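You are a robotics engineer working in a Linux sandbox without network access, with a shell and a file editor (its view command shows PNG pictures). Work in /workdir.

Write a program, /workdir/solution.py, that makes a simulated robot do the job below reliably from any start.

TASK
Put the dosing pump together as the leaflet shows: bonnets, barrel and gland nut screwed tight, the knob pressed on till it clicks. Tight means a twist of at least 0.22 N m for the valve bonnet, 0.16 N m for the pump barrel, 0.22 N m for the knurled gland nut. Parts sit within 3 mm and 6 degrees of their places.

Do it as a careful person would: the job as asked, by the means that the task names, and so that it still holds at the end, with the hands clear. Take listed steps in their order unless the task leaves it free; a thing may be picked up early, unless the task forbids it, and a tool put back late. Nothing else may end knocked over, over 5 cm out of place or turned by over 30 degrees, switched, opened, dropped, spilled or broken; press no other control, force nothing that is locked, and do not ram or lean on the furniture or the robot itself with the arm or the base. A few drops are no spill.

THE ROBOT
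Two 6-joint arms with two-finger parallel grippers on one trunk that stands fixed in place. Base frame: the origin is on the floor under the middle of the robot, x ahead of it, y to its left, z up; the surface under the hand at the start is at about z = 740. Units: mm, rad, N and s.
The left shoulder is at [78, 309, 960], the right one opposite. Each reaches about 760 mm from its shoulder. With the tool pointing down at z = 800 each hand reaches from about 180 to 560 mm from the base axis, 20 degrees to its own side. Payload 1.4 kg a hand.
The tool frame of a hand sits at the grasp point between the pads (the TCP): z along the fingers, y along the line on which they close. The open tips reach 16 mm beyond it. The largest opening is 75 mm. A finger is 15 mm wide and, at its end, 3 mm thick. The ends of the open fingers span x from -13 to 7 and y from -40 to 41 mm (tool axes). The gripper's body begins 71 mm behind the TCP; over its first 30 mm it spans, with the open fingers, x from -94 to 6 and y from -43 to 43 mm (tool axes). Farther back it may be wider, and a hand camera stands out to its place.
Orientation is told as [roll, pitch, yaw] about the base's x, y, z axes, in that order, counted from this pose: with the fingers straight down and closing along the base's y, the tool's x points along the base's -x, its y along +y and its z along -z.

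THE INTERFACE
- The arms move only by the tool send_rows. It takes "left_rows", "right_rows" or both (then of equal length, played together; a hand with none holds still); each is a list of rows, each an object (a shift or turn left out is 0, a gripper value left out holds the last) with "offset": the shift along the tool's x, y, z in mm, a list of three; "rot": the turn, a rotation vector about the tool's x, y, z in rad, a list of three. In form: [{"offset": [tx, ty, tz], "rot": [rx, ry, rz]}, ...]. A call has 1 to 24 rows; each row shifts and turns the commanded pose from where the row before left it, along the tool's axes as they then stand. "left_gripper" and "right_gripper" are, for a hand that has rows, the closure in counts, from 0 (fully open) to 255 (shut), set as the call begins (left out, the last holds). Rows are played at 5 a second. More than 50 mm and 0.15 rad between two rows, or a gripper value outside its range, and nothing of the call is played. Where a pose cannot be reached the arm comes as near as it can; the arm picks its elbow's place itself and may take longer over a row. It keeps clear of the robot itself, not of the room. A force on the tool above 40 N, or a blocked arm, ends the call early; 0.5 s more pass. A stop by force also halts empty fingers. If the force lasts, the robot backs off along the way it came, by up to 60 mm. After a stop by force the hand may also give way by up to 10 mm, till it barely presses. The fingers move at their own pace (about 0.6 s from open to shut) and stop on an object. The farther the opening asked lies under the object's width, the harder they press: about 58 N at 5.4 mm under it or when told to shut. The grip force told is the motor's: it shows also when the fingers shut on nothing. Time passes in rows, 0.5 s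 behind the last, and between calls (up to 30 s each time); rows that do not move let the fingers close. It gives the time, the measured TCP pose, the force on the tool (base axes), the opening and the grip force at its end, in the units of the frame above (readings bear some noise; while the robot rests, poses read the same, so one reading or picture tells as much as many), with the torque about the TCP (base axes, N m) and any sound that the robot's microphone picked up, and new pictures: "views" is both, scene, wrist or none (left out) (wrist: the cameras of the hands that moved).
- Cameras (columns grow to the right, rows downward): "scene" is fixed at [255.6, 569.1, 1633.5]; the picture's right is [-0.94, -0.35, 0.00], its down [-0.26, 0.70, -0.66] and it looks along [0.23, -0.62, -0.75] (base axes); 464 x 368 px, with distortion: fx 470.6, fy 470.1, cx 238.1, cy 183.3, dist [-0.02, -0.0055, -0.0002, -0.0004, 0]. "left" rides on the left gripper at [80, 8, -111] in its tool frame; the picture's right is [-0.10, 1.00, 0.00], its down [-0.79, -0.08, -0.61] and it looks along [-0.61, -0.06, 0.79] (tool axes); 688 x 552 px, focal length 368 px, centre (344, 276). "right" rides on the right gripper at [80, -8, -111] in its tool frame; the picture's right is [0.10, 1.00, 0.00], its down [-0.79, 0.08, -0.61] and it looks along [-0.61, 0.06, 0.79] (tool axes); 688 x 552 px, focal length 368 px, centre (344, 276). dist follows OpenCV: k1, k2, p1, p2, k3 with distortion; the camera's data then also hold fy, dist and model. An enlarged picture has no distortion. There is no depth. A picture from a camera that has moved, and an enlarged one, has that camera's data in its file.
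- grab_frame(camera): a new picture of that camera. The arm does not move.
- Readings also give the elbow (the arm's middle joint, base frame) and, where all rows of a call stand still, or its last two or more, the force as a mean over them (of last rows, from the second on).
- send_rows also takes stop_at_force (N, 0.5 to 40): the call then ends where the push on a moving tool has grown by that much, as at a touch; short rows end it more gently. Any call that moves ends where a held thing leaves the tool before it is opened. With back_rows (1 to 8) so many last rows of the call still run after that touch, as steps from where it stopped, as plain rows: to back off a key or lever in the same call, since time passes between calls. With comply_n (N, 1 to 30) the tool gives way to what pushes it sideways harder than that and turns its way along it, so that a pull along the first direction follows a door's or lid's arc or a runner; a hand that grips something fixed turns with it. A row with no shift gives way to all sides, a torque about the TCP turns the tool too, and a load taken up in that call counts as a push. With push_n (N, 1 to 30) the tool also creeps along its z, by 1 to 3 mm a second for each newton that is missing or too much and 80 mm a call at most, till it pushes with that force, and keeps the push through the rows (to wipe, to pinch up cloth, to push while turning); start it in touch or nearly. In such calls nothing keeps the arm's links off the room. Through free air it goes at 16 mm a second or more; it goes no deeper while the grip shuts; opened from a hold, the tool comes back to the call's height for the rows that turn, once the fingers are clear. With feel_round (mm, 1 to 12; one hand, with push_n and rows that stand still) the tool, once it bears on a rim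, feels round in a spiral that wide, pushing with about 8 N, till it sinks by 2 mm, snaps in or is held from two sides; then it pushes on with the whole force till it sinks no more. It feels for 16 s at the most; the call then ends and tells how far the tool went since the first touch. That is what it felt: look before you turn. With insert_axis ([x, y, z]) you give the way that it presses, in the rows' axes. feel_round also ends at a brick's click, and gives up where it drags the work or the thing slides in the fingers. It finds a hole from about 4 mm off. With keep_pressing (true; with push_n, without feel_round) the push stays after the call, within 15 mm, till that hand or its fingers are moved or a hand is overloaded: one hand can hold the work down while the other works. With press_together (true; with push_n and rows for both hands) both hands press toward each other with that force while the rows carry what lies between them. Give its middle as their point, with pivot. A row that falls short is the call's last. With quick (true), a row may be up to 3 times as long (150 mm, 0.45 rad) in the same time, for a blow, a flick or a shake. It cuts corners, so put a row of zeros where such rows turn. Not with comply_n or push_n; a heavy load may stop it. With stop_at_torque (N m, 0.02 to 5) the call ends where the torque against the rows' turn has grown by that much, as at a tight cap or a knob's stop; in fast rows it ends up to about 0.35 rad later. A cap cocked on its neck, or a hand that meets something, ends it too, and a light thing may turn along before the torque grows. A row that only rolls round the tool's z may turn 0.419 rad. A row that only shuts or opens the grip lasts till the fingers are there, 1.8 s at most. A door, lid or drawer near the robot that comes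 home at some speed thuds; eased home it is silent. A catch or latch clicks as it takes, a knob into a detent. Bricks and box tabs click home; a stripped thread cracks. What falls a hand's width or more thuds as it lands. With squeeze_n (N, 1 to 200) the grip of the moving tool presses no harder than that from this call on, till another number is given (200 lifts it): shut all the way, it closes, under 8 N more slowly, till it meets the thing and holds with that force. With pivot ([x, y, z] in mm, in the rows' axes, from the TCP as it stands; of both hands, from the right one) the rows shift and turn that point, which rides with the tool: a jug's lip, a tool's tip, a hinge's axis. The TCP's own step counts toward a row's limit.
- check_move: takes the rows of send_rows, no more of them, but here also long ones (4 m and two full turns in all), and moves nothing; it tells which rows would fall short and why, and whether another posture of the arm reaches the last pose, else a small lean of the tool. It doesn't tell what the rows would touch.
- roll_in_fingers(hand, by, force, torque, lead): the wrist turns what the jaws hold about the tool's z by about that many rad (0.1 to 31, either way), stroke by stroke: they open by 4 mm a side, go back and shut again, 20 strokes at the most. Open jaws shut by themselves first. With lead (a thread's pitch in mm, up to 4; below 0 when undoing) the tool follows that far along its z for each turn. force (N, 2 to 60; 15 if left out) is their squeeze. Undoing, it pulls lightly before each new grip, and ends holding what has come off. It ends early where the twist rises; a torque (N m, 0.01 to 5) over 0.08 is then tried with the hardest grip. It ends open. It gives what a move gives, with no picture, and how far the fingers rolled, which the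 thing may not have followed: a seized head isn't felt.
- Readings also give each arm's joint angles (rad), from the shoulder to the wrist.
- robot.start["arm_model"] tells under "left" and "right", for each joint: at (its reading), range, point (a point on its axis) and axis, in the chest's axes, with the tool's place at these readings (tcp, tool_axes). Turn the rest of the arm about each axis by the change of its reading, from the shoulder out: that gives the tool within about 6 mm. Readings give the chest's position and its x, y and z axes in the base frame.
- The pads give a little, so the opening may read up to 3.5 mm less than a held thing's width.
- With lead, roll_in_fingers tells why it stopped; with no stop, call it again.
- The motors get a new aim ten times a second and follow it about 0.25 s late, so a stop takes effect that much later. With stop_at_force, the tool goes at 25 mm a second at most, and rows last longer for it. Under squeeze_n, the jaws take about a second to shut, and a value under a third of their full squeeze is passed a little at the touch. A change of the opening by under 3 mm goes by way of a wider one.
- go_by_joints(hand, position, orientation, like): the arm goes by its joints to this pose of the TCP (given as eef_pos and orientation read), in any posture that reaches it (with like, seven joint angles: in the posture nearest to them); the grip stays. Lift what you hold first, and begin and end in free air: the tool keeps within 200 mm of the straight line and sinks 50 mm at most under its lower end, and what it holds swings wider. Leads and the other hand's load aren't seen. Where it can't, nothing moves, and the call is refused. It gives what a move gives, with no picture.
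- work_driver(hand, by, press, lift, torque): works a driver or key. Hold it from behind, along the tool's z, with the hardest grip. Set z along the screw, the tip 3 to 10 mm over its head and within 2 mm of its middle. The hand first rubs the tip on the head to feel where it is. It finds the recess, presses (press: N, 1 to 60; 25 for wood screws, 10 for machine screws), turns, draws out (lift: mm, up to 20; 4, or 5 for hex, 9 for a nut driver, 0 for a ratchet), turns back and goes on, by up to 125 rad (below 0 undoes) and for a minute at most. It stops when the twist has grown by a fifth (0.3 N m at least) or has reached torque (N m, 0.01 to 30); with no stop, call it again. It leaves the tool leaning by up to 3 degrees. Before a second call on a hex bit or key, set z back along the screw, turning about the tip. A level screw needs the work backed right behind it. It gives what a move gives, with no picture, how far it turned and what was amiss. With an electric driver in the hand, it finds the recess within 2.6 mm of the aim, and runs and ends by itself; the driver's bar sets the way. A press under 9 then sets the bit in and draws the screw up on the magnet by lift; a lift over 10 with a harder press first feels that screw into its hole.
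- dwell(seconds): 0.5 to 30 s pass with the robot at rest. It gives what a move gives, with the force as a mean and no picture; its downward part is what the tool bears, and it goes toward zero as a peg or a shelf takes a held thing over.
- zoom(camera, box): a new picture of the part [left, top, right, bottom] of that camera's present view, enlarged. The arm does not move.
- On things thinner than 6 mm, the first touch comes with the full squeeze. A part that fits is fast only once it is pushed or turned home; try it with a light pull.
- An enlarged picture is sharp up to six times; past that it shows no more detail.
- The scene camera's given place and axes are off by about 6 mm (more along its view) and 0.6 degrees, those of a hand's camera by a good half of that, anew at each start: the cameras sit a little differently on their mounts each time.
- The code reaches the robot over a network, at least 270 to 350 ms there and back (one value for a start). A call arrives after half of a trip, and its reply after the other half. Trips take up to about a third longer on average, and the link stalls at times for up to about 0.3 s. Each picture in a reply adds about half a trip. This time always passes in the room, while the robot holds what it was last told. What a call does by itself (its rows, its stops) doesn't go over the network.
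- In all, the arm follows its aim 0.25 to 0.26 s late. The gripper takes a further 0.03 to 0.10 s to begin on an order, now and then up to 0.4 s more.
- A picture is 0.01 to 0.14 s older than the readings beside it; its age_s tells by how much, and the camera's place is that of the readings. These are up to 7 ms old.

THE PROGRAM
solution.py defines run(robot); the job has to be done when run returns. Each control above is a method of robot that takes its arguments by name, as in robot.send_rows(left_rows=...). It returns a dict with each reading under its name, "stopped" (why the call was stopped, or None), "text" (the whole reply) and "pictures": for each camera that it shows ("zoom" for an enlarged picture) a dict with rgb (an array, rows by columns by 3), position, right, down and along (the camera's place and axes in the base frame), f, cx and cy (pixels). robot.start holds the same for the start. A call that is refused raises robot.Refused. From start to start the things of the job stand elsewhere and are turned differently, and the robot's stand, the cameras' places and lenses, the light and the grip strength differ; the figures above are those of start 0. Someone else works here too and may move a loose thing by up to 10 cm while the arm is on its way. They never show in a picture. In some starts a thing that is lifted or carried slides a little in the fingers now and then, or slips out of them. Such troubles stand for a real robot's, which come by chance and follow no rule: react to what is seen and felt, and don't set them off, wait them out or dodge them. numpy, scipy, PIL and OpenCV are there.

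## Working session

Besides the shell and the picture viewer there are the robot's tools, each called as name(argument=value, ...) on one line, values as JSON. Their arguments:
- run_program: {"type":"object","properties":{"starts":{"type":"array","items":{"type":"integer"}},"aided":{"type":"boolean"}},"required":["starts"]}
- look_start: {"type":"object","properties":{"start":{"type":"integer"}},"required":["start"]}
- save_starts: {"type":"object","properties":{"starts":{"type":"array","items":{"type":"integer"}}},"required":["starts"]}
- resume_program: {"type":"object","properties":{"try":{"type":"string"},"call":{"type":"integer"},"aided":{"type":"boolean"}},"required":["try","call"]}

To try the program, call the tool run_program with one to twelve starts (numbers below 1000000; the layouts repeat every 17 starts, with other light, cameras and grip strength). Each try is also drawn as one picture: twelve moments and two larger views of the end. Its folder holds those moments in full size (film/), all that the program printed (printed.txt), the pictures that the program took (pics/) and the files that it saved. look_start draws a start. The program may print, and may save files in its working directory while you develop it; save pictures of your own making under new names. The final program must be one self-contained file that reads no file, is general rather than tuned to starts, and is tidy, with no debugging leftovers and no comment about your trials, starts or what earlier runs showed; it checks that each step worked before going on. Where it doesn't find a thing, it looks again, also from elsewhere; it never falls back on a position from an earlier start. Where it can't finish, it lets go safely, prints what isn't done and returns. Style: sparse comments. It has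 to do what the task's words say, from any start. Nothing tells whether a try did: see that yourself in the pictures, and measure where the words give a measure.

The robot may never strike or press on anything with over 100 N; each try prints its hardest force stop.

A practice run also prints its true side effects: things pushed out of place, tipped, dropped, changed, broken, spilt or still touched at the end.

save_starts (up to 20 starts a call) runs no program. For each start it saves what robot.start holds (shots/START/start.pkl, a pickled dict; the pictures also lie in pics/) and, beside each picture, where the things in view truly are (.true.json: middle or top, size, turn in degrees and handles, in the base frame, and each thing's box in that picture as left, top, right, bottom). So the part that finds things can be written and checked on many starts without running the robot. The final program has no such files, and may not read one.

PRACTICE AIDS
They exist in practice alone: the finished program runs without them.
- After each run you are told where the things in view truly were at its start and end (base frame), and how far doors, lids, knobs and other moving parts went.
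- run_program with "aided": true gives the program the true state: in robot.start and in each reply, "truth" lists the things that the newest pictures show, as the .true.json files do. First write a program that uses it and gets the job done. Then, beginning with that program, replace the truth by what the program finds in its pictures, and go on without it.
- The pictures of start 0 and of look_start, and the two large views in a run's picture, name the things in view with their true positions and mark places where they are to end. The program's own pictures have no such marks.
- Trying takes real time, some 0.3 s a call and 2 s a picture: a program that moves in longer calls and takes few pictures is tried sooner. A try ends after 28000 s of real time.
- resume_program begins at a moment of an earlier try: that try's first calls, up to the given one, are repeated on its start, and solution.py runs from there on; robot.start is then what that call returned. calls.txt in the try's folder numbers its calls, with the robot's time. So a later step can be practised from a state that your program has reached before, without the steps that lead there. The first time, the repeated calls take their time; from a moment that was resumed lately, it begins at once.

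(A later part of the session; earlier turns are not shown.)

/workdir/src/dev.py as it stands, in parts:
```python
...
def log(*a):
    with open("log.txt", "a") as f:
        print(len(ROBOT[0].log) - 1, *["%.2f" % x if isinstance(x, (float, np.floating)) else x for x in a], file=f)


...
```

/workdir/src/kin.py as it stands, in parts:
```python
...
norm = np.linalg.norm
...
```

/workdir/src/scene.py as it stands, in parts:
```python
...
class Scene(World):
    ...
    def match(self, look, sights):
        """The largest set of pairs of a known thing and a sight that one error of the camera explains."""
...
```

```bash
cd /workdir; cat src/plan.py src/dev.py; cat lg.sh ov.py pv.py lib.py sv.py
```

```text
# Where the fingertips end above a part's bottom, and the width between the pads there.
GRIP = {"seat": (8.8, 28), "poppet": (15, 19), "spring": (4, 14), "ring": (1.8, 39), "bush": (7.8, 38), "bonnet": (29, 30),
        "barrel": (42, 40), "nut": (6, 50), "piston": (68, 12), "knob": (5, 26)}
PINCH, RUN_UP = np.array([0, 0, 9.0]), 20
TURNS, LEANS = rad(np.arange(-115, 116, 5.)), rad(np.arange(-35, 66, 5.))
Load = namedtuple("Load", "shape middle axis")


def box_points(low, high, step):
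    grid = np.stack(np.meshgrid(*[np.linspace(a, b, int((b - a) / step) + 2) for a, b in zip(low, high)]), -1).reshape(-1, 3)
    return grid[((grid == low) | (grid == high)).any(1)]


BODY = np.vstack([box_points([-92, -44, -100], [6, 44, -64], 14), box_points([-80, -40, -200], [-8, 40, -100], 25),
                  box_points([0, -6, -140], [64, 6, -124], 16), box_points([68, -22, -136], [100, 22, -108], 14)])


@lru_cache
def hand_points(width):
    """Points on the hand, in the tool's frame."""
    points = []
    for z in (15, 11, 6, 0, -7, -14, -22, -30, -40, -52, -62):
        near, far, thick = (np.interp(-z, -FINGER[:, 0], FINGER[:, k]) for k in (1, 2, 3))
        points += [(x, side * (width / 2 + y), z) for x in np.linspace(near, far, 3 + int(z < 0) + int(z < -25))
                   for y in (0, thick) for side in (1, -1)]
    return np.vstack([points, BODY])


def part_points(shape, middle, axis):
    x, a = unit(np.cross(axis, [.3, .5, .2])), np.arange(10)[:, None] * np.pi / 5
    circle = np.cos(a) * x + np.sin(a) * np.cross(axis, x)
    return np.vstack([middle + (z - shape.height / 2) * axis + r * circle for r, z in shape.hull])


def clearances(T, points, solids):
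    """The gaps at each tool pose between the points and the table and each solid; more is asked far from the tips."""
    P, extra = apply(T, points), .07 * np.clip(norm((points - PINCH)[:, ::2], axis=1) - 8, 0, 80)
    gaps = [(P[..., 2] - TABLE - extra).min(-1)]
    for solid in solids:
        near = np.abs(P - solid.middle).max(-1) < solid.size + 30
        if near.any():
            gap = np.full(near.shape, 99.)
            gap[near] = solid.distance(P[near])
            gaps.append((gap - extra).min(-1))
    return np.array(gaps)


def crowding(T, points, solids):
    gaps = clearances(T, points, solids)
    return np.where(gaps > 0, np.maximum(4 / (gaps.clip(0) + .7) - .25, 0), np.inf).sum(0)


def strain(arm, T):
    """The joint angles for tool poses, and a cost that grows toward the arm's limits and is infinite past them."""
    q, stretch = arm.rig.joints(T)
    low, high = arm.chain.range.T
    true = q + np.maximum(arm.rig.bend(q, 0), 0)
    room = np.degrees(np.minimum(q - low, high - true).min(-1))
    stretch = np.maximum(stretch, np.cos((q[..., 2] - arm.chain.zero[2]) / 2))
    near = np.minimum(norm(apply(T, [90, 0, -120])[..., :2] - arm.chain.base, axis=-1), norm(T[..., :2, 3] - arm.chain.base, axis=-1) - 60)
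    chest = np.minimum(apply(T, [90, 0, -120])[..., 0], T[..., 0, 3])
    cost = 3 * ramp(stretch, .9, .995) ** 2 + 2 * ramp(room, 10, 1.5) ** 2 + 2 * ramp(near, 230, 170) + ramp(abs(q[..., 4] - np.pi / 2), .3, 1.3)
    return q, np.where((room > 1.5) & (stretch < .995) & (near > 170) & (chest > 110), cost, np.inf)


def held(shape, slant, tips, aside=0):
    """A part between the fingers, upright when they lean by `slant`, with their tips so far above its bottom."""
    forward, _, up = attitude(0, slant)
    lean = min(abs(slant), 1.2)
    rise = tips + 6 * np.cos(lean) + 5.8 * np.sin(lean)
    return Load(shape, PINCH + (shape.height / 2 - rise) * up + aside * forward, up)


def carrying(load, middle, heading, tilt=0):
    """Tool poses that hold a load with its middle there and its top tilted so far toward the heading."""
    forward = unit(np.cross([0, 1, 0], load.axis))
    R = rot(np.multiply.outer(heading, UP)) @ rot([0, tilt, 0]) @ np.array([forward, np.cross(load.axis, forward), load.axis])
    return pose(R, middle - R @ load.middle)


def bearing(v):
    return np.arctan2(v[1], v[0])


def effort(arm, T, rise, widths, solids):
    """The cost of coming down to each tool pose from `rise` above it."""
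    cost = np.max([strain(arm, shifted(T, height * UP))[1] for height in (0, rise, rise + RUN_UP)], 0)
    ok = np.isfinite(cost)
    if ok.any():
        points = np.vstack([hand_points(width) for width in widths])
        cost[ok] += np.max([crowding(shifted(T[ok], height * UP), points, solids) for height in (0, 10, rise)], 0)
    return cost


def best_heading(arm, load, middle, rise, widths, solids, tilt=0, turns=TURNS):
    """The cheapest heading to come down on a place, and its cost."""
    headings = bearing(middle[:2] - arm.chain.base) + turns
    cost = effort(arm, carrying(load, middle, headings, tilt), rise, widths, solids) + .1 * np.abs(np.sin(turns))
    return cost.min(), headings[cost.argmin()]


def widest_stroke(arm, load, middle, rise, width, solids):
    """The headings between which the hand can swing furthest round a part."""
    headings = bearing(middle[:2] - arm.chain.base) + TURNS
    T = carrying(load, middle, headings)
    ok = strain(arm, T)[1] < 1.6
    if ok.any():
        ok[ok] = crowding(T[ok], hand_points(width), solids) < 1.6
    runs = np.flatnonzero(np.diff(np.r_[0, ok, 0])).reshape(-1, 2)
    low, high = max(runs, key=np.ptp, default=(0, 1))
    entry = effort(arm, T[low:high], rise, [width], solids) + .1 * np.arange(high - low)[::-1]
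    return (headings[high - 1], headings[low], headings[low + entry.argmin()]) if np.isfinite(entry.min()) else (0, 0, 0)


def route(arm, goal, solids, opening):
    """A joint path to a tool pose, clear of the solids and as low as can be."""
    ends, points = np.array([arm.q, arm.rig.joints(goal)[0]]), np.vstack([hand_points(round(arm.width)), hand_points(opening)])
    if arm.load is not None:
        points = np.vstack([points, part_points(*arm.load)])
    best, widest = None, -np.inf
    for height, pull in [(height, pull) for pull in (0, 70, 150) for height in (0, 800, 830, 860, 890, 920, 950, 990)]:
        vias = [ends[0], raised(arm, ends[0], height, pull), raised(arm, ends[1], height, pull), ends[1]]
        path = np.vstack([np.linspace(a, b, int(norm(b - a) / .02) + 2) for a, b in zip(vias, vias[1:])])
        T = arm.rig.tool(path)
        gaps = clearances(T, points, solids).min(0)
        wanted = np.min([np.full(len(T), 16)] + [min(gaps[k], 16) - 1.5 + .15 * norm(T[:, :3, 3] - T[k, :3, 3], axis=1) for k in (0, -1)], 0)
        spare = (gaps - wanted).min() - 30 * np.isinf(strain(arm, T[5:-5])[1]).mean() if len(T) > 10 else (gaps - wanted).min()
        if spare > widest:
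            best, widest = path, spare
        if spare > -.5:
            break
    if widest < -12:
        raise Trouble(f"the {arm.hand} hand finds no free way")
    return best


def raised(arm, q, height, pull):
    """The posture lifted to a height and drawn toward the shoulder, leaning more where the arm needs it."""
    T = arm.rig.tool(q)
    out = unit(np.r_[T[:2, 3] - arm.chain.base, 0])
    pull = min(pull, max(0, norm(T[:2, 3] - arm.chain.base) - 330))
    place = T[:3, 3] + max(0, height - T[2, 3]) * UP - pull * out
    if norm(place - T[:3, 3]) < 1:
        return q
    options, cost = strain(arm, pose(rot(np.multiply.outer(rad(np.arange(0, 40, 3.)), np.cross(out, UP))) @ T[:3, :3], place))
    return options[(cost + .15 * np.arange(len(cost))).argmin()] if np.isfinite(cost).any() else q
import pickle, time, traceback, os
np.set_printoptions(precision=2, suppress=True, linewidth=200)
DUMPS, ROBOT = [], []


def log(*a):
    with open("log.txt", "a") as f:
        print(len(ROBOT[0].log) - 1, *["%.2f" % x if isinstance(x, (float, np.floating)) else x for x in a], file=f)


class Logged:
    def __init__(self, robot):
        self.robot, self.start, self.Refused, self.log = robot, robot.start, robot.Refused, []
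        self.keep("start", {}, robot.start)
        ROBOT.append(self)

    def keep(self, name, kw, r):
        e = {k: v for k, v in r.items() if k != "pictures"}
        e["pictures"] = {c: dict({k: v for k, v in p.items() if k != "rgb"}, jpg=cv2.imencode(".jpg", p["rgb"][..., ::-1], [1, 97, cv2.IMWRITE_JPEG_SAMPLING_FACTOR, cv2.IMWRITE_JPEG_SAMPLING_FACTOR_444])[1]) for c, p in (r.get("pictures") or {}).items()}
        self.log.append((name, kw, e))

    def count(self):
        return len(self.log) - 1

    def save(self):
        pickle.dump(DUMPS, open("dumps.pkl", "wb"))
        pickle.dump(self.log, open("log.pkl", "wb"))

    def __getattr__(self, name):
        def call(**kw):
            r = getattr(self.robot, name)(**kw)
            self.keep(name, kw, r)
            return r
        return call


def _observe(self, arm, look, *a, _plain=Cell.observe, **kw):
    seen = _plain(self, arm, look, *a, **kw)
    DUMPS.append(dict(i=len(ROBOT[0].log) - 1, hand=arm.hand, C=look.camera, M=arm.rig.mount, width=arm.width, table=look.view.table,
                      load=arm.load and (arm.load.shape.kind, *arm.load[1:]), boxes=[(b.T, b.half) for b in self.scene.boxes], errors=arm.rig.errors.copy(),
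                      things=[(t.kind, t.middle.copy(), t.axis, t in seen) for t in self.scene.things], wobble=look.wobble))
    return seen
Cell.observe = _observe


import io, zlib, base64


def _named():
    g = globals()
    named = {k: v for k, v in g.items() if isinstance(v, type) and v.__module__ == __name__}
    named.update({"shape:" + k: v for k, v in SHAPES.items()}, UP=UP, WOBBLE=Rig.WOBBLE, STRAINED=Rig.STRAINED, robot=ROBOT[0])
    return named


def checkpoint(cell):
    ids = {id(v): k for k, v in _named().items()}
    class P(pickle.Pickler):
        def persistent_id(self, o):
            return "view" if isinstance(o, View) else ids.get(id(o))
    for arm in cell.arms:
        arm.reply = {k: v for k, v in arm.reply.items() if k != "pictures"}
    f = io.BytesIO()
    P(f).dump((cell, ROBOT[0].count(), {k: v for k, v in ROBOT[0].start.items() if k != "pictures"},
               {c: dict(p, rgb=p["rgb"] * 0) for c, p in ROBOT[0].start["pictures"].items()}))
    open("state_%d.pkl" % ROBOT[0].count(), "wb").write(zlib.compress(f.getvalue()))
    log("CHECKPOINT")


def restore(data):
    named = _named()
    class U(pickle.Unpickler):
        def persistent_load(self, k):
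            return named.get(k)
    cell, n, start, pictures = U(io.BytesIO(zlib.decompress(data))).load()
    ROBOT[0].start = dict(start, pictures=pictures)
    ROBOT[0].log = [("skip", {}, {"pictures": {}})] * n + ROBOT[0].log[:1]
    return cell


def truth(arm, name, near=None):
    found = [t for t in arm.reply.get("truth") or [] if name in t["name"]]
    if near is not None and found:
        found = [min(found, key=lambda t: norm(np.array(t["centre"][:2]) - near[:2]))]
    return [(t["centre"], t["yaw"], t["tilt"]) for t in found]
#!/bin/bash
awk -v a=$2 -v b=$3 '$1>=a && $1<=b' runs/$1/log.txt | grep -v "${4:-track}" | cut -c1-${W:-190} | sed 's/  */ /g; s/\[ /[/g'
# ov.py run size cols idx:kind[:n] ... overlay of the model (green = world estimate) on crops
import os; os.environ['MODS']='kin shapes vision'
from lib import *
run=sys.argv[1]; S=int(sys.argv[2]); cols=int(sys.argv[3])
L=getlog(run); D={d['i']:d for d in pickle.load(open(f'runs/{run}/dumps.pkl','rb'))}
ims=[]
for a in sys.argv[4:]:
    i,kind,*n=a.split(':'); d=D[int(i)]; p=unjpg(list(L[int(i)][2]['pictures'].values())[0]); C=d['C']
    if kind=='load': kind,m,ax=d['load']; m,ax=apply(inv(d['M']),m),ax@d['M'][:3,:3]
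    else:
        c=sorted([(apply(inv(C),m),ax@C[:3,:3]) for k,m,ax,_ in d['things'] if k==kind],key=lambda c:norm(c[0])); m,ax=c[int(n[0]) if n else 0]
    sh=SHAPES[kind]; v=View(p['rgb'],p['f'],np.array([p['cx'],p['cy']])-.5,np.ones(p['rgb'].shape[:2],np.uint8),d['table'])
    axes,step=facing(m,ax); E=sh.aspect(int(step))[0]; uv=v.pixel((E[:,:3]-[0,0,sh.height/2])@axes.T+m)
    mid=(uv.min(0)+uv.max(0))/2; half=np.ptp(uv,axis=0).max()/2*1.25+4; k=S/2/half
    M=np.float32([[k,0,S/2-k*mid[0]],[0,k,S/2-k*mid[1]]]); im=cv2.warpAffine(p['rgb'],M,(S,S),flags=cv2.INTER_CUBIC)
    if not os.environ.get('RAW'): dots(im,(uv-mid)*k+S/2,r=14)
    ims.append(cv2.putText(im,a,(2,14),0,.5,(255,255,0)))
sheet(ims,'v/a.png',cols)
from lib import *
L=getlog(sys.argv[1]); cols=int(sys.argv[2]); w=int(sys.argv[3]); ims=[]
crop=eval(os.environ.get('CROP','None'))
for i in map(int,sys.argv[4:]):
    for c,p in L[i][2]['pictures'].items():
        im=unjpg(p)['rgb']
        if crop and c!='zoom': im=im[crop[1]:crop[3],crop[0]:crop[2]]
        ims.append(cv2.putText(cv2.resize(im,(w,w*4//5),interpolation=cv2.INTER_AREA if im.shape[1]>w else cv2.INTER_CUBIC),str(i),(2,14),0,.5,(255,255,0)))
sheet(ims,'v/a.png',cols)
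import sys,json,glob,pickle,time,os
def log(*a): pass
for _m in os.environ.get('MODS','kin shapes vision').split(): exec(compile(open(f'/workdir/src/{_m}.py').read(),f'src/{_m}.py','exec'))
np.set_printoptions(precision=2,suppress=True,linewidth=200)
def load(f):
    p=json.load(open(f[:-4]+'.json')); p['rgb']=cv2.imread(f)[...,::-1].copy(); return p
def campose(p):
    u,_,vt=np.linalg.svd(np.array([p['right'],p['down'],p['along']],float).T);return pose(u@vt,p['position'])
def rdg(r,h): return pose(Rotation.from_euler("xyz", r[h + "_orientation"]).as_matrix() @ DOWN, r[h + "_eef_pos"])
def sheet(ims,f,cols=4):
    ims=list(ims)+[ims[0]*0]*(-len(ims)%cols)
    cv2.imwrite(f,np.vstack([np.hstack(ims[i:i+cols]) for i in range(0,len(ims),cols)])[...,::-1])
def dots(im,uv,col=(0,255,0),r=12):
    for p in uv: cv2.circle(im,tuple(np.round(np.clip(p,-1e4,1e4)*16).astype(int)),r,col,-1,cv2.LINE_AA,4)
RUNS=sorted(glob.glob('/workdir/runs/00[78]_start*'),key=lambda s:int(s.split('start')[1]))
def unjpg(p):
    if 'rgb' not in p: p['rgb']=cv2.imdecode(p['jpg'],1)[...,::-1].copy()
    return p
def getlog(run):
    L=pickle.load(open(glob.glob(f'/workdir/runs/{run}/log.pkl')[0],'rb'))
    return L
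import os; os.environ['MODS']='kin shapes vision coil world scene arm'
from lib import *
NAME={'valve seat':'seat','poppet':'poppet','valve spring':'spring','seal ring':'ring','piston':'piston','guide bush':'bush','valve bonnet':'bonnet','pump barrel':'barrel','knurled gland nut':'nut','rod knob':'knob'}
class Fake:
    def __init__(s,L):
        s.start=L[0][2]
        for p in s.start['pictures'].values(): unjpg(p)
def truths(L):
    T={}
    for n,kw,e in L:
        for t in e.get('truth',[]):
            if t['name'] in NAME: T[tuple(t['centre'])]=NAME[t['name']]
    return T
def replay(run,verbose=False):
    L=getlog(run); rb=Fake(L); sc=Scene(); arms={h:Arm(rb,sc,h) for h in('left','right')}; looks=[]
    for i,(n,kw,e) in enumerate(L):
        for h,a in arms.items():
            if n=='send_rows' and h+'_rows' in kw:
                q0=a.q; a.note(e); a.sense=np.sign(a.q-q0)
                if h in e['pictures']:
                    if a.rig.finger_mount is a.rig.told_mount:
                        rb.zoom=lambda **k:{'pictures':{'zoom':unjpg(L[i+1][2]['pictures']['zoom'])}}
                        a.find_fingers()
                    lk=a.develop(unjpg(e['pictures'][h])); looks+=[lk]*int(not(run.endswith('16') and h=='left' and e['t']>40))
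    sc.make_sense(looks)
    return L,sc,arms,looks
if __name__=='__main__':
  for s in sys.argv[1:]:
    t=time.time(); L,sc,arms,looks=replay(f'010_start{s}'); T=truths(L); print('start',s,'%.0fs'%(time.time()-t),len(sc.things))
    D={th:min([th.middle-np.array(c) for c,k in T.items() if k==th.kind] or [th.middle],key=norm) for th in sc.things}
    m=np.median([d for th,d in D.items() if th.floor==TABLE],0)
    print('; '.join('%s %.0f n%d %.2f'%(th.kind,norm(d-m) if th.floor==TABLE else norm((th.middle-sc.things[0].middle)[:2])*10,sum(t_ is th for lk in looks for t_,sg in lk.sights),th.evidence) for th,d in D.items()),[round(t.middle[2]-t.rest,1) for t in sc.things[:3]])
    sp=np.array([c for c,k in T.items() if k=='spring'])+m
    print(''.join('*' if norm(sp-p,axis=1).min()<16 else '.' for p in sc.glints(looks)), sc.leaflet is not None,(inv(sc.pump)@sc.tray)[:2,3])
```

```bash
cd /workdir; ls runs | tail -12; cat > an9.py <<'E'
import re,sys,glob,numpy as np,collections
D=collections.defaultdict(list)
for f in glob.glob('runs/%s/log.txt'%sys.argv[1]):
    for l in open(f):
        m=re.match(r'(\d+)\s+track (\w+) (\S+) (\d+) \[(.*)\]',l)
        if m and int(m[1])>20:
            v=np.array(m[5].split(),float); D[m[2]].append((float(m[3]),int(m[4]),np.linalg.norm(v)))
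for k,v in D.items():
    v=np.array(v); near=v[:,2]<3
    print(k.ljust(7),'near',np.histogram(v[near,0],[0,.2,.3,.4,.5,.6,.7,.8,1.1])[0],'3-6',np.histogram(v[~near&(v[:,2]<6),0],[0,.2,.3,.4,.5,.6,.7,.8,1.1])[0],'far',np.histogram(v[v[:,2]>=6,0],[0,.2,.3,.4,.5,.6,.7,.8,1.1])[0])
E
python an9.py '018_*'; grep -h -A1 "  reading" runs/018_*/log.txt | grep -v track | grep reading | cut -c1-60 | sed 's/  */ /g' | paste - - - | head -30
```

```text
013_start10
013_start5
014_start5
015_start5
016_start5
017_start5
018_start0
018_start11
018_start12
018_start2
018_start4
018_start7
bonnet  near [ 0  0  1 25 40 71 30  0] 3-6 [0 0 0 1 0 9 4 0] far [0 0 3 3 5 3 2 0]
port    near [25  0  0  1 17 40 81  0] 3-6 [14  0  1 10  2  7  6  0] far [33  4 19 19  8  6  0  0]
poppet  near [44  1  0  0  1  2 24 12] 3-6 [10  1  1  0  0  0 24  4] far [26  2  3  2  1  3  4  1]
piston  near [ 8  1  0  0  0 12 38  3] 3-6 [5 0 0 0 3 1 8 1] far [18  1  3  1  1  1  0  1]
nut     near [ 0  0  0  0  1 10 35  0] 3-6 [0 0 0 2 1 4 1 0] far [ 0  1  0  9 11  8  2  0]
boss    near [ 2  0  2  5 11 52 34  0] 3-6 [ 2  0  9  3 10  3  0  0] far [ 4  4  6 17  8  0  0  0]
bush    near [ 0  1  0  0  1  1 26 25] 3-6 [1 0 1 0 1 0 3 4] far [15  0  0  0  0  0  3  2]
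ring    near [0 0 0 0 0 0 3 1] 3-6 [15  0  0  0  0  0  4  0] far [15  0  0  0  0  0  6  0]
knob    near [15  0  0  0  0  0 12 15] 3-6 [ 1  0  1  0  0  0 10  6] far [15  0 10  4  0  2 11  0]
seat    near [38  0  1  4  0 36 64  9] 3-6 [11  0  1  1  1  2 14  2] far [23  3  0  9  8  4  7  1]
barrel  near [ 0  0  0  0  3 26 32  0] 3-6 [0 2 1 0 1 1 0 0] far [0 1 4 5 0 1 0 0]
spring  near [2 0 0 0 5 3 0 0] 3-6 [2 0 1 2 2 2 0 0] far [68  0  0  0  1  1  0  0]
30 reading [0.41 0.07 1.73]	34 reading [ 0.68 -1.23 7.37]	38 reading [-1.2 1.02 2.92]
43 reading [-0. -1.27 8.87]	47 reading [ 0.81 -0.43 9.22]	51 reading [ 0.99 -0.99 9.13]
56 reading [ 2.82 -0.93 9.9 ]	60 reading [ 0.8 -0.83 9.52]	64 reading [ 1.19 -0.35 9.55]
69 reading [ 1.69 -1.71 9.62]	73 reading [ 0.36 -2.5 9.77]	77 reading [ 1.36 -0.92 10.12]
82 reading [ 0.78 -0.71 9.74]	86 reading [ 0.36 -1.42 9.58]	90 reading [ 0.59 -1.11 9.52]
30 reading [ 0.31 -0.39 1.57]	40 reading [ 0.27 -0.42 1.66]	52 reading [ 0.73 1.67 -0.19]
62 reading [ 0.74 1.15 -0.07]	66 reading [-1.13 0.33 0.05]	78 reading [ 0.08 -0.05 -0.5 ]
88 reading [-0.38 -0.3 1.69]	100 reading [ 1.06 -0.4 -0.01]	146 reading [ 1.21 -0.27 0.72]
197 reading [ 6.81 -0.69 6.31]	201 reading [-2.61 -0.78 4.54]	205 reading [ 4.34 -0.55 6.71]
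210 reading [ 7.36 -0.86 7.04]	214 reading [ 7.51 -1.44 6.78]	218 reading [ 6.13 -1.32 7. ]
223 reading [ 7.78 -2.11 6.75]	227 reading [ 5.3 -2.14 6.82]	231 reading [ 7.36 -2.32 6.77]
236 reading [ 6.82 -1.17 6.96]	240 reading [7.89 0.05 6.96]	244 reading [ 5.35 -1.75 6.89]
249 reading [ 6.13 -0.86 6.69]	253 reading [ 6.25 -2.19 6.51]	257 reading [ 6.85 -1.09 6.85]
32 reading [-0.22 0.45 0.6 ]	42 reading [ 0.39 -0.08 0.28]	30 reading [ 0.56 -0.76 6.42]
34 reading [0.65 0.28 0.2 ]	44 reading [ 0.97 0.1 -0.12]	49 reading [ 0.06 -0.44 0.87]
59 reading [-0.29 0.72 0.09]	69 reading [ 1.22 -0.05 10.65]	73 reading [-1.26 0.73 0.5 ]
77 reading [-0.58 1.27 0.38]	82 reading [-0.49 0.28 0.02]	86 reading [-0.37 -0.28 -0.08]
90 reading [ 2.61 -0.88 10.73]	95 reading [ 0.21 -0.22 0.26]	105 reading [-0.39 0.42 1.65]
115 reading [ 1.08 -1.75 -0.04]	128 reading [-0.56 -0.17 2.21]	181 reading [ 6.26 4.56 13.73]
186 reading [ 9.02 10.06 22.29]	191 reading [1.39 1.75 5. ]	197 reading [0.96 2.14 4.18]
202 reading [-0.1 0.17 0.83]	207 reading [0.13 0.86 3.43]	213 reading [-0.14 0.68 4.47]
218 reading [ 6.53 6.44 13.41]	223 reading [ 3.41 4.48 26.43]	
```

View /workdir/start0/pics/000_scene.png

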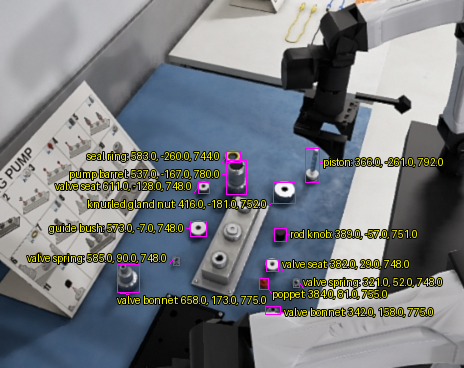

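```bash
cd /workdir; ./lg.sh 018_start11 185 206 | head -40; cat jt.py; python jt.py 018_start11 194 201; grep -h "^[0-9]* fetch\|^[0-9]* take" runs/018_*/log.txt | cut -c1-110 | sed 's/  */ /g' | paste - - | cut -d' ' -f3-5,11- | head -30
```

```text
187 screwed 730.97 True True [435.61 125.14 783.28] [([435.0, 122.0, 818.0], -90.0, 0)]
187 CHECKPOINT
187 fetch ring 2.71 inf 15
187 take ring [495.5 -214.78 744.18] 2.71 left [50. -49.76 0. ]
191 down [0.49 0.4 0.86]
192 shut 36.70 58.90
195 load ring 0.62 [0.3 -1.75 -0.5 ] [-2.36 0.94 3.04]
195 hover [-5.41 2.2 16.51] -14.52
197 reading [6.81 -0.69 6.31]
197 load ring 0.59 [-1.1 -0.36 1.61] [-0.15 1.39 0.26]
197 seen [7.74 -0.1 7.23] [-1.0, 0.7, 2.9] [([448.0, 200.0, 806.0], 30.0, 6)]
200 load ring 0.62 [0.93 -0.62 -1.41] [0.05 0.62 -0.04]
200 hover [-7.02 -3.06 16.35] -14.52
201 reading [-2.61 -0.78 4.54]
201 load ring 0.64 [-0.15 0.8 0.08] [0.04 -0.9 -0.1 ]
201 seen [-2.99 -0.23 5.24] [-13.4, 3.2, 15.6] [([438.0, 200.0, 804.0], 29.0, 5)]
204 load ring 0.67 [1.06 0.19 -2.38] [-0.02 0.08 0.03]
204 hover [-6.34 1.76 15.45] -14.52
205 reading [4.34 -0.55 6.71]
205 load ring 0.68 [2.18 -0.45 -3.49] [0.02 -0.35 -0.04]
205 seen [2.24 -0.52 7.06] [-2.2, 0.4, 5.0] [([446.0, 199.0, 805.0], 30.0, 4)]
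206 TROUBLE the ring doesn't go in
206 CHECKPOINT
from sv import *
def cmds(L):
    rb=Fake(L); sc=Scene(); arms={h:Arm(rb,sc,h) for h in('left','right')}; cmd={}; prev={}
    for i,(n,kw,e) in enumerate(L):
        if n=='go_by_joints': cmd[kw['hand']]=pose(Rotation.from_euler('xyz',kw['orientation']).as_matrix()@DOWN,kw['position'])
        for h,a in arms.items():
            if h+'_rows' in kw:
                Q=[a.chain.ik(cmd[h])[0]]
                for r in kw[h+'_rows']: cmd[h]=cmd[h]@pose(rot(np.array(r.get('rot',[0,0,0.]))),r.get('offset',[0,0,0])); Q.append(a.chain.ik(cmd[h])[0])
                q0=a.q; a.note(e)
                yield i,h,a,np.array(Q),q0,a.q,kw,e
if __name__=='__main__':
    L=getlog(sys.argv[1]); lo,hi=int(sys.argv[2]),int(sys.argv[3])
    for i,h,a,Q,q0,q,kw,e in cmds(L):
        if lo<=i<=hi: print(i,len(Q)-1,'moved',np.degrees(q-q0).round(1),'cmd-q',np.degrees(Q[-1]-q).round(2),e[h+'_ft_force'])
194 19 moved [-35.9 -65.3  92.7 -22.9  -4.1  -2.8] cmd-q [  15.06   52.59  -79.63  114.51  -10.69 -157.51] [0.1, -0.7, 1.8]
195 15 moved [  0.4   3.5   4.1 -10.5   3.    2.4] cmd-q [  13.73   52.33  -84.25  123.29  -17.48 -158.59] [-0.1, 0.7, 1.6]
196 3 moved [ 0.   0.2  0.2 -0.2  0.1  0. ] cmd-q [  13.66   52.32  -84.45  123.58  -17.68 -158.82] [-0.8, 0.2, 0.7]
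197 24 moved [  0.5   5.6   5.5 -19.8   1.4   0. ] cmd-q [  12.16   54.7   -97.56  149.48  -21.19 -163.03] [-1.0, 0.7, 2.9]
198 5 moved [ 0.6 -3.5  0.1  3.2  2.4  1.7] cmd-q [  11.36   54.63  -96.45  151.66  -26.35 -164.15] [0.3, 0.2, -1.2]
199 5 moved [ 2.4 -6.6 -5.7 19.1  4.5  4.1] cmd-q [   7.8    52.13  -82.55  125.89  -30.7  -163.41] [0.2, 0.3, -2.3]
200 19 moved [-0.6  4.4  3.5 -9.5 -2.2 -2.8] cmd-q [   8.64   54.67  -90.18  133.54  -26.47 -163.72] [-0.3, -0.6, 1.2]
201 22 moved [ -1.8   4.8   3.9 -13.4  -4.   -4.4] cmd-q [  11.36   56.36 -100.53  151.08  -22.1  -163.59] [-13.4, 3.2, 15.6]
seat 0.18 inf 748.48] 0.18 left [ 15. -39.75 0. ]
seat 0.32 inf 748.76] 0.32 left [15. 1.92 0. ]
seat 0.19 inf 748.18] 0.19 left [15. -4.39 0. ]
poppet 3.95 inf 755. ] 1.55 right [55. 70.28 0. ]
poppet 0.19 inf 755.6 ] 0.19 right [35. 53.9 0. ]
spring 1.01 inf 747.99] 1.01 left [25. 18.8 0. ]
spring 0.78 inf 749.16] 0.78 left [ 15. 107.15 0. ]
bonnet 0.26 inf 773.95] 0.23 left [40. 21.39 0. ]
bonnet 0.09 inf 774.1 ] 0.09 left [25. 7.59 0. ]
ring 2.71 inf -214.78 744.18] 2.71 left [ 50. -49.76 0. ]
seat 0.61 inf 748.36] 0.61 right [30. 23.06 0. ]
seat 0.34 inf 748.73] 0.34 right [35. 59.54 0. ]
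poppet 1.32 inf 754.52] 1.17 left [30. -5.79 0. ]
poppet 0.95 inf 754.99] 0.80 left [30. -5.76 0. ]
poppet 0.94 inf 755. ] 0.80 left [30. -5.76 0. ]
poppet 0.93 inf 754.98] 0.79 left [30. -5.75 0. ]
poppet 0.93 inf 755. ] 0.79 left [30. -5.76 0. ]
seat 0.40 inf 748.53] 0.40 left [ 40. -36.16 0. ]
seat 0.22 inf 748.68] 0.21 left [ 20. -33.62 0. ]
poppet 0.23 inf 754.87] 0.23 left [40. 1.29 0. ]
poppet 0.23 inf 754.86] 0.23 left [40. 14.86 0. ]
spring 0.85 inf 748.07] 0.85 left [ 40. -31.95 0. ]
spring 0.70 inf 748.08] 0.70 left [25. 7.89 0. ]
bonnet 4.05 4.48 774.39] 4.05 right [55. 46.63 0. ]
bonnet 0.35 inf 775.03] 0.35 right [55. 53.11 0. ]
```

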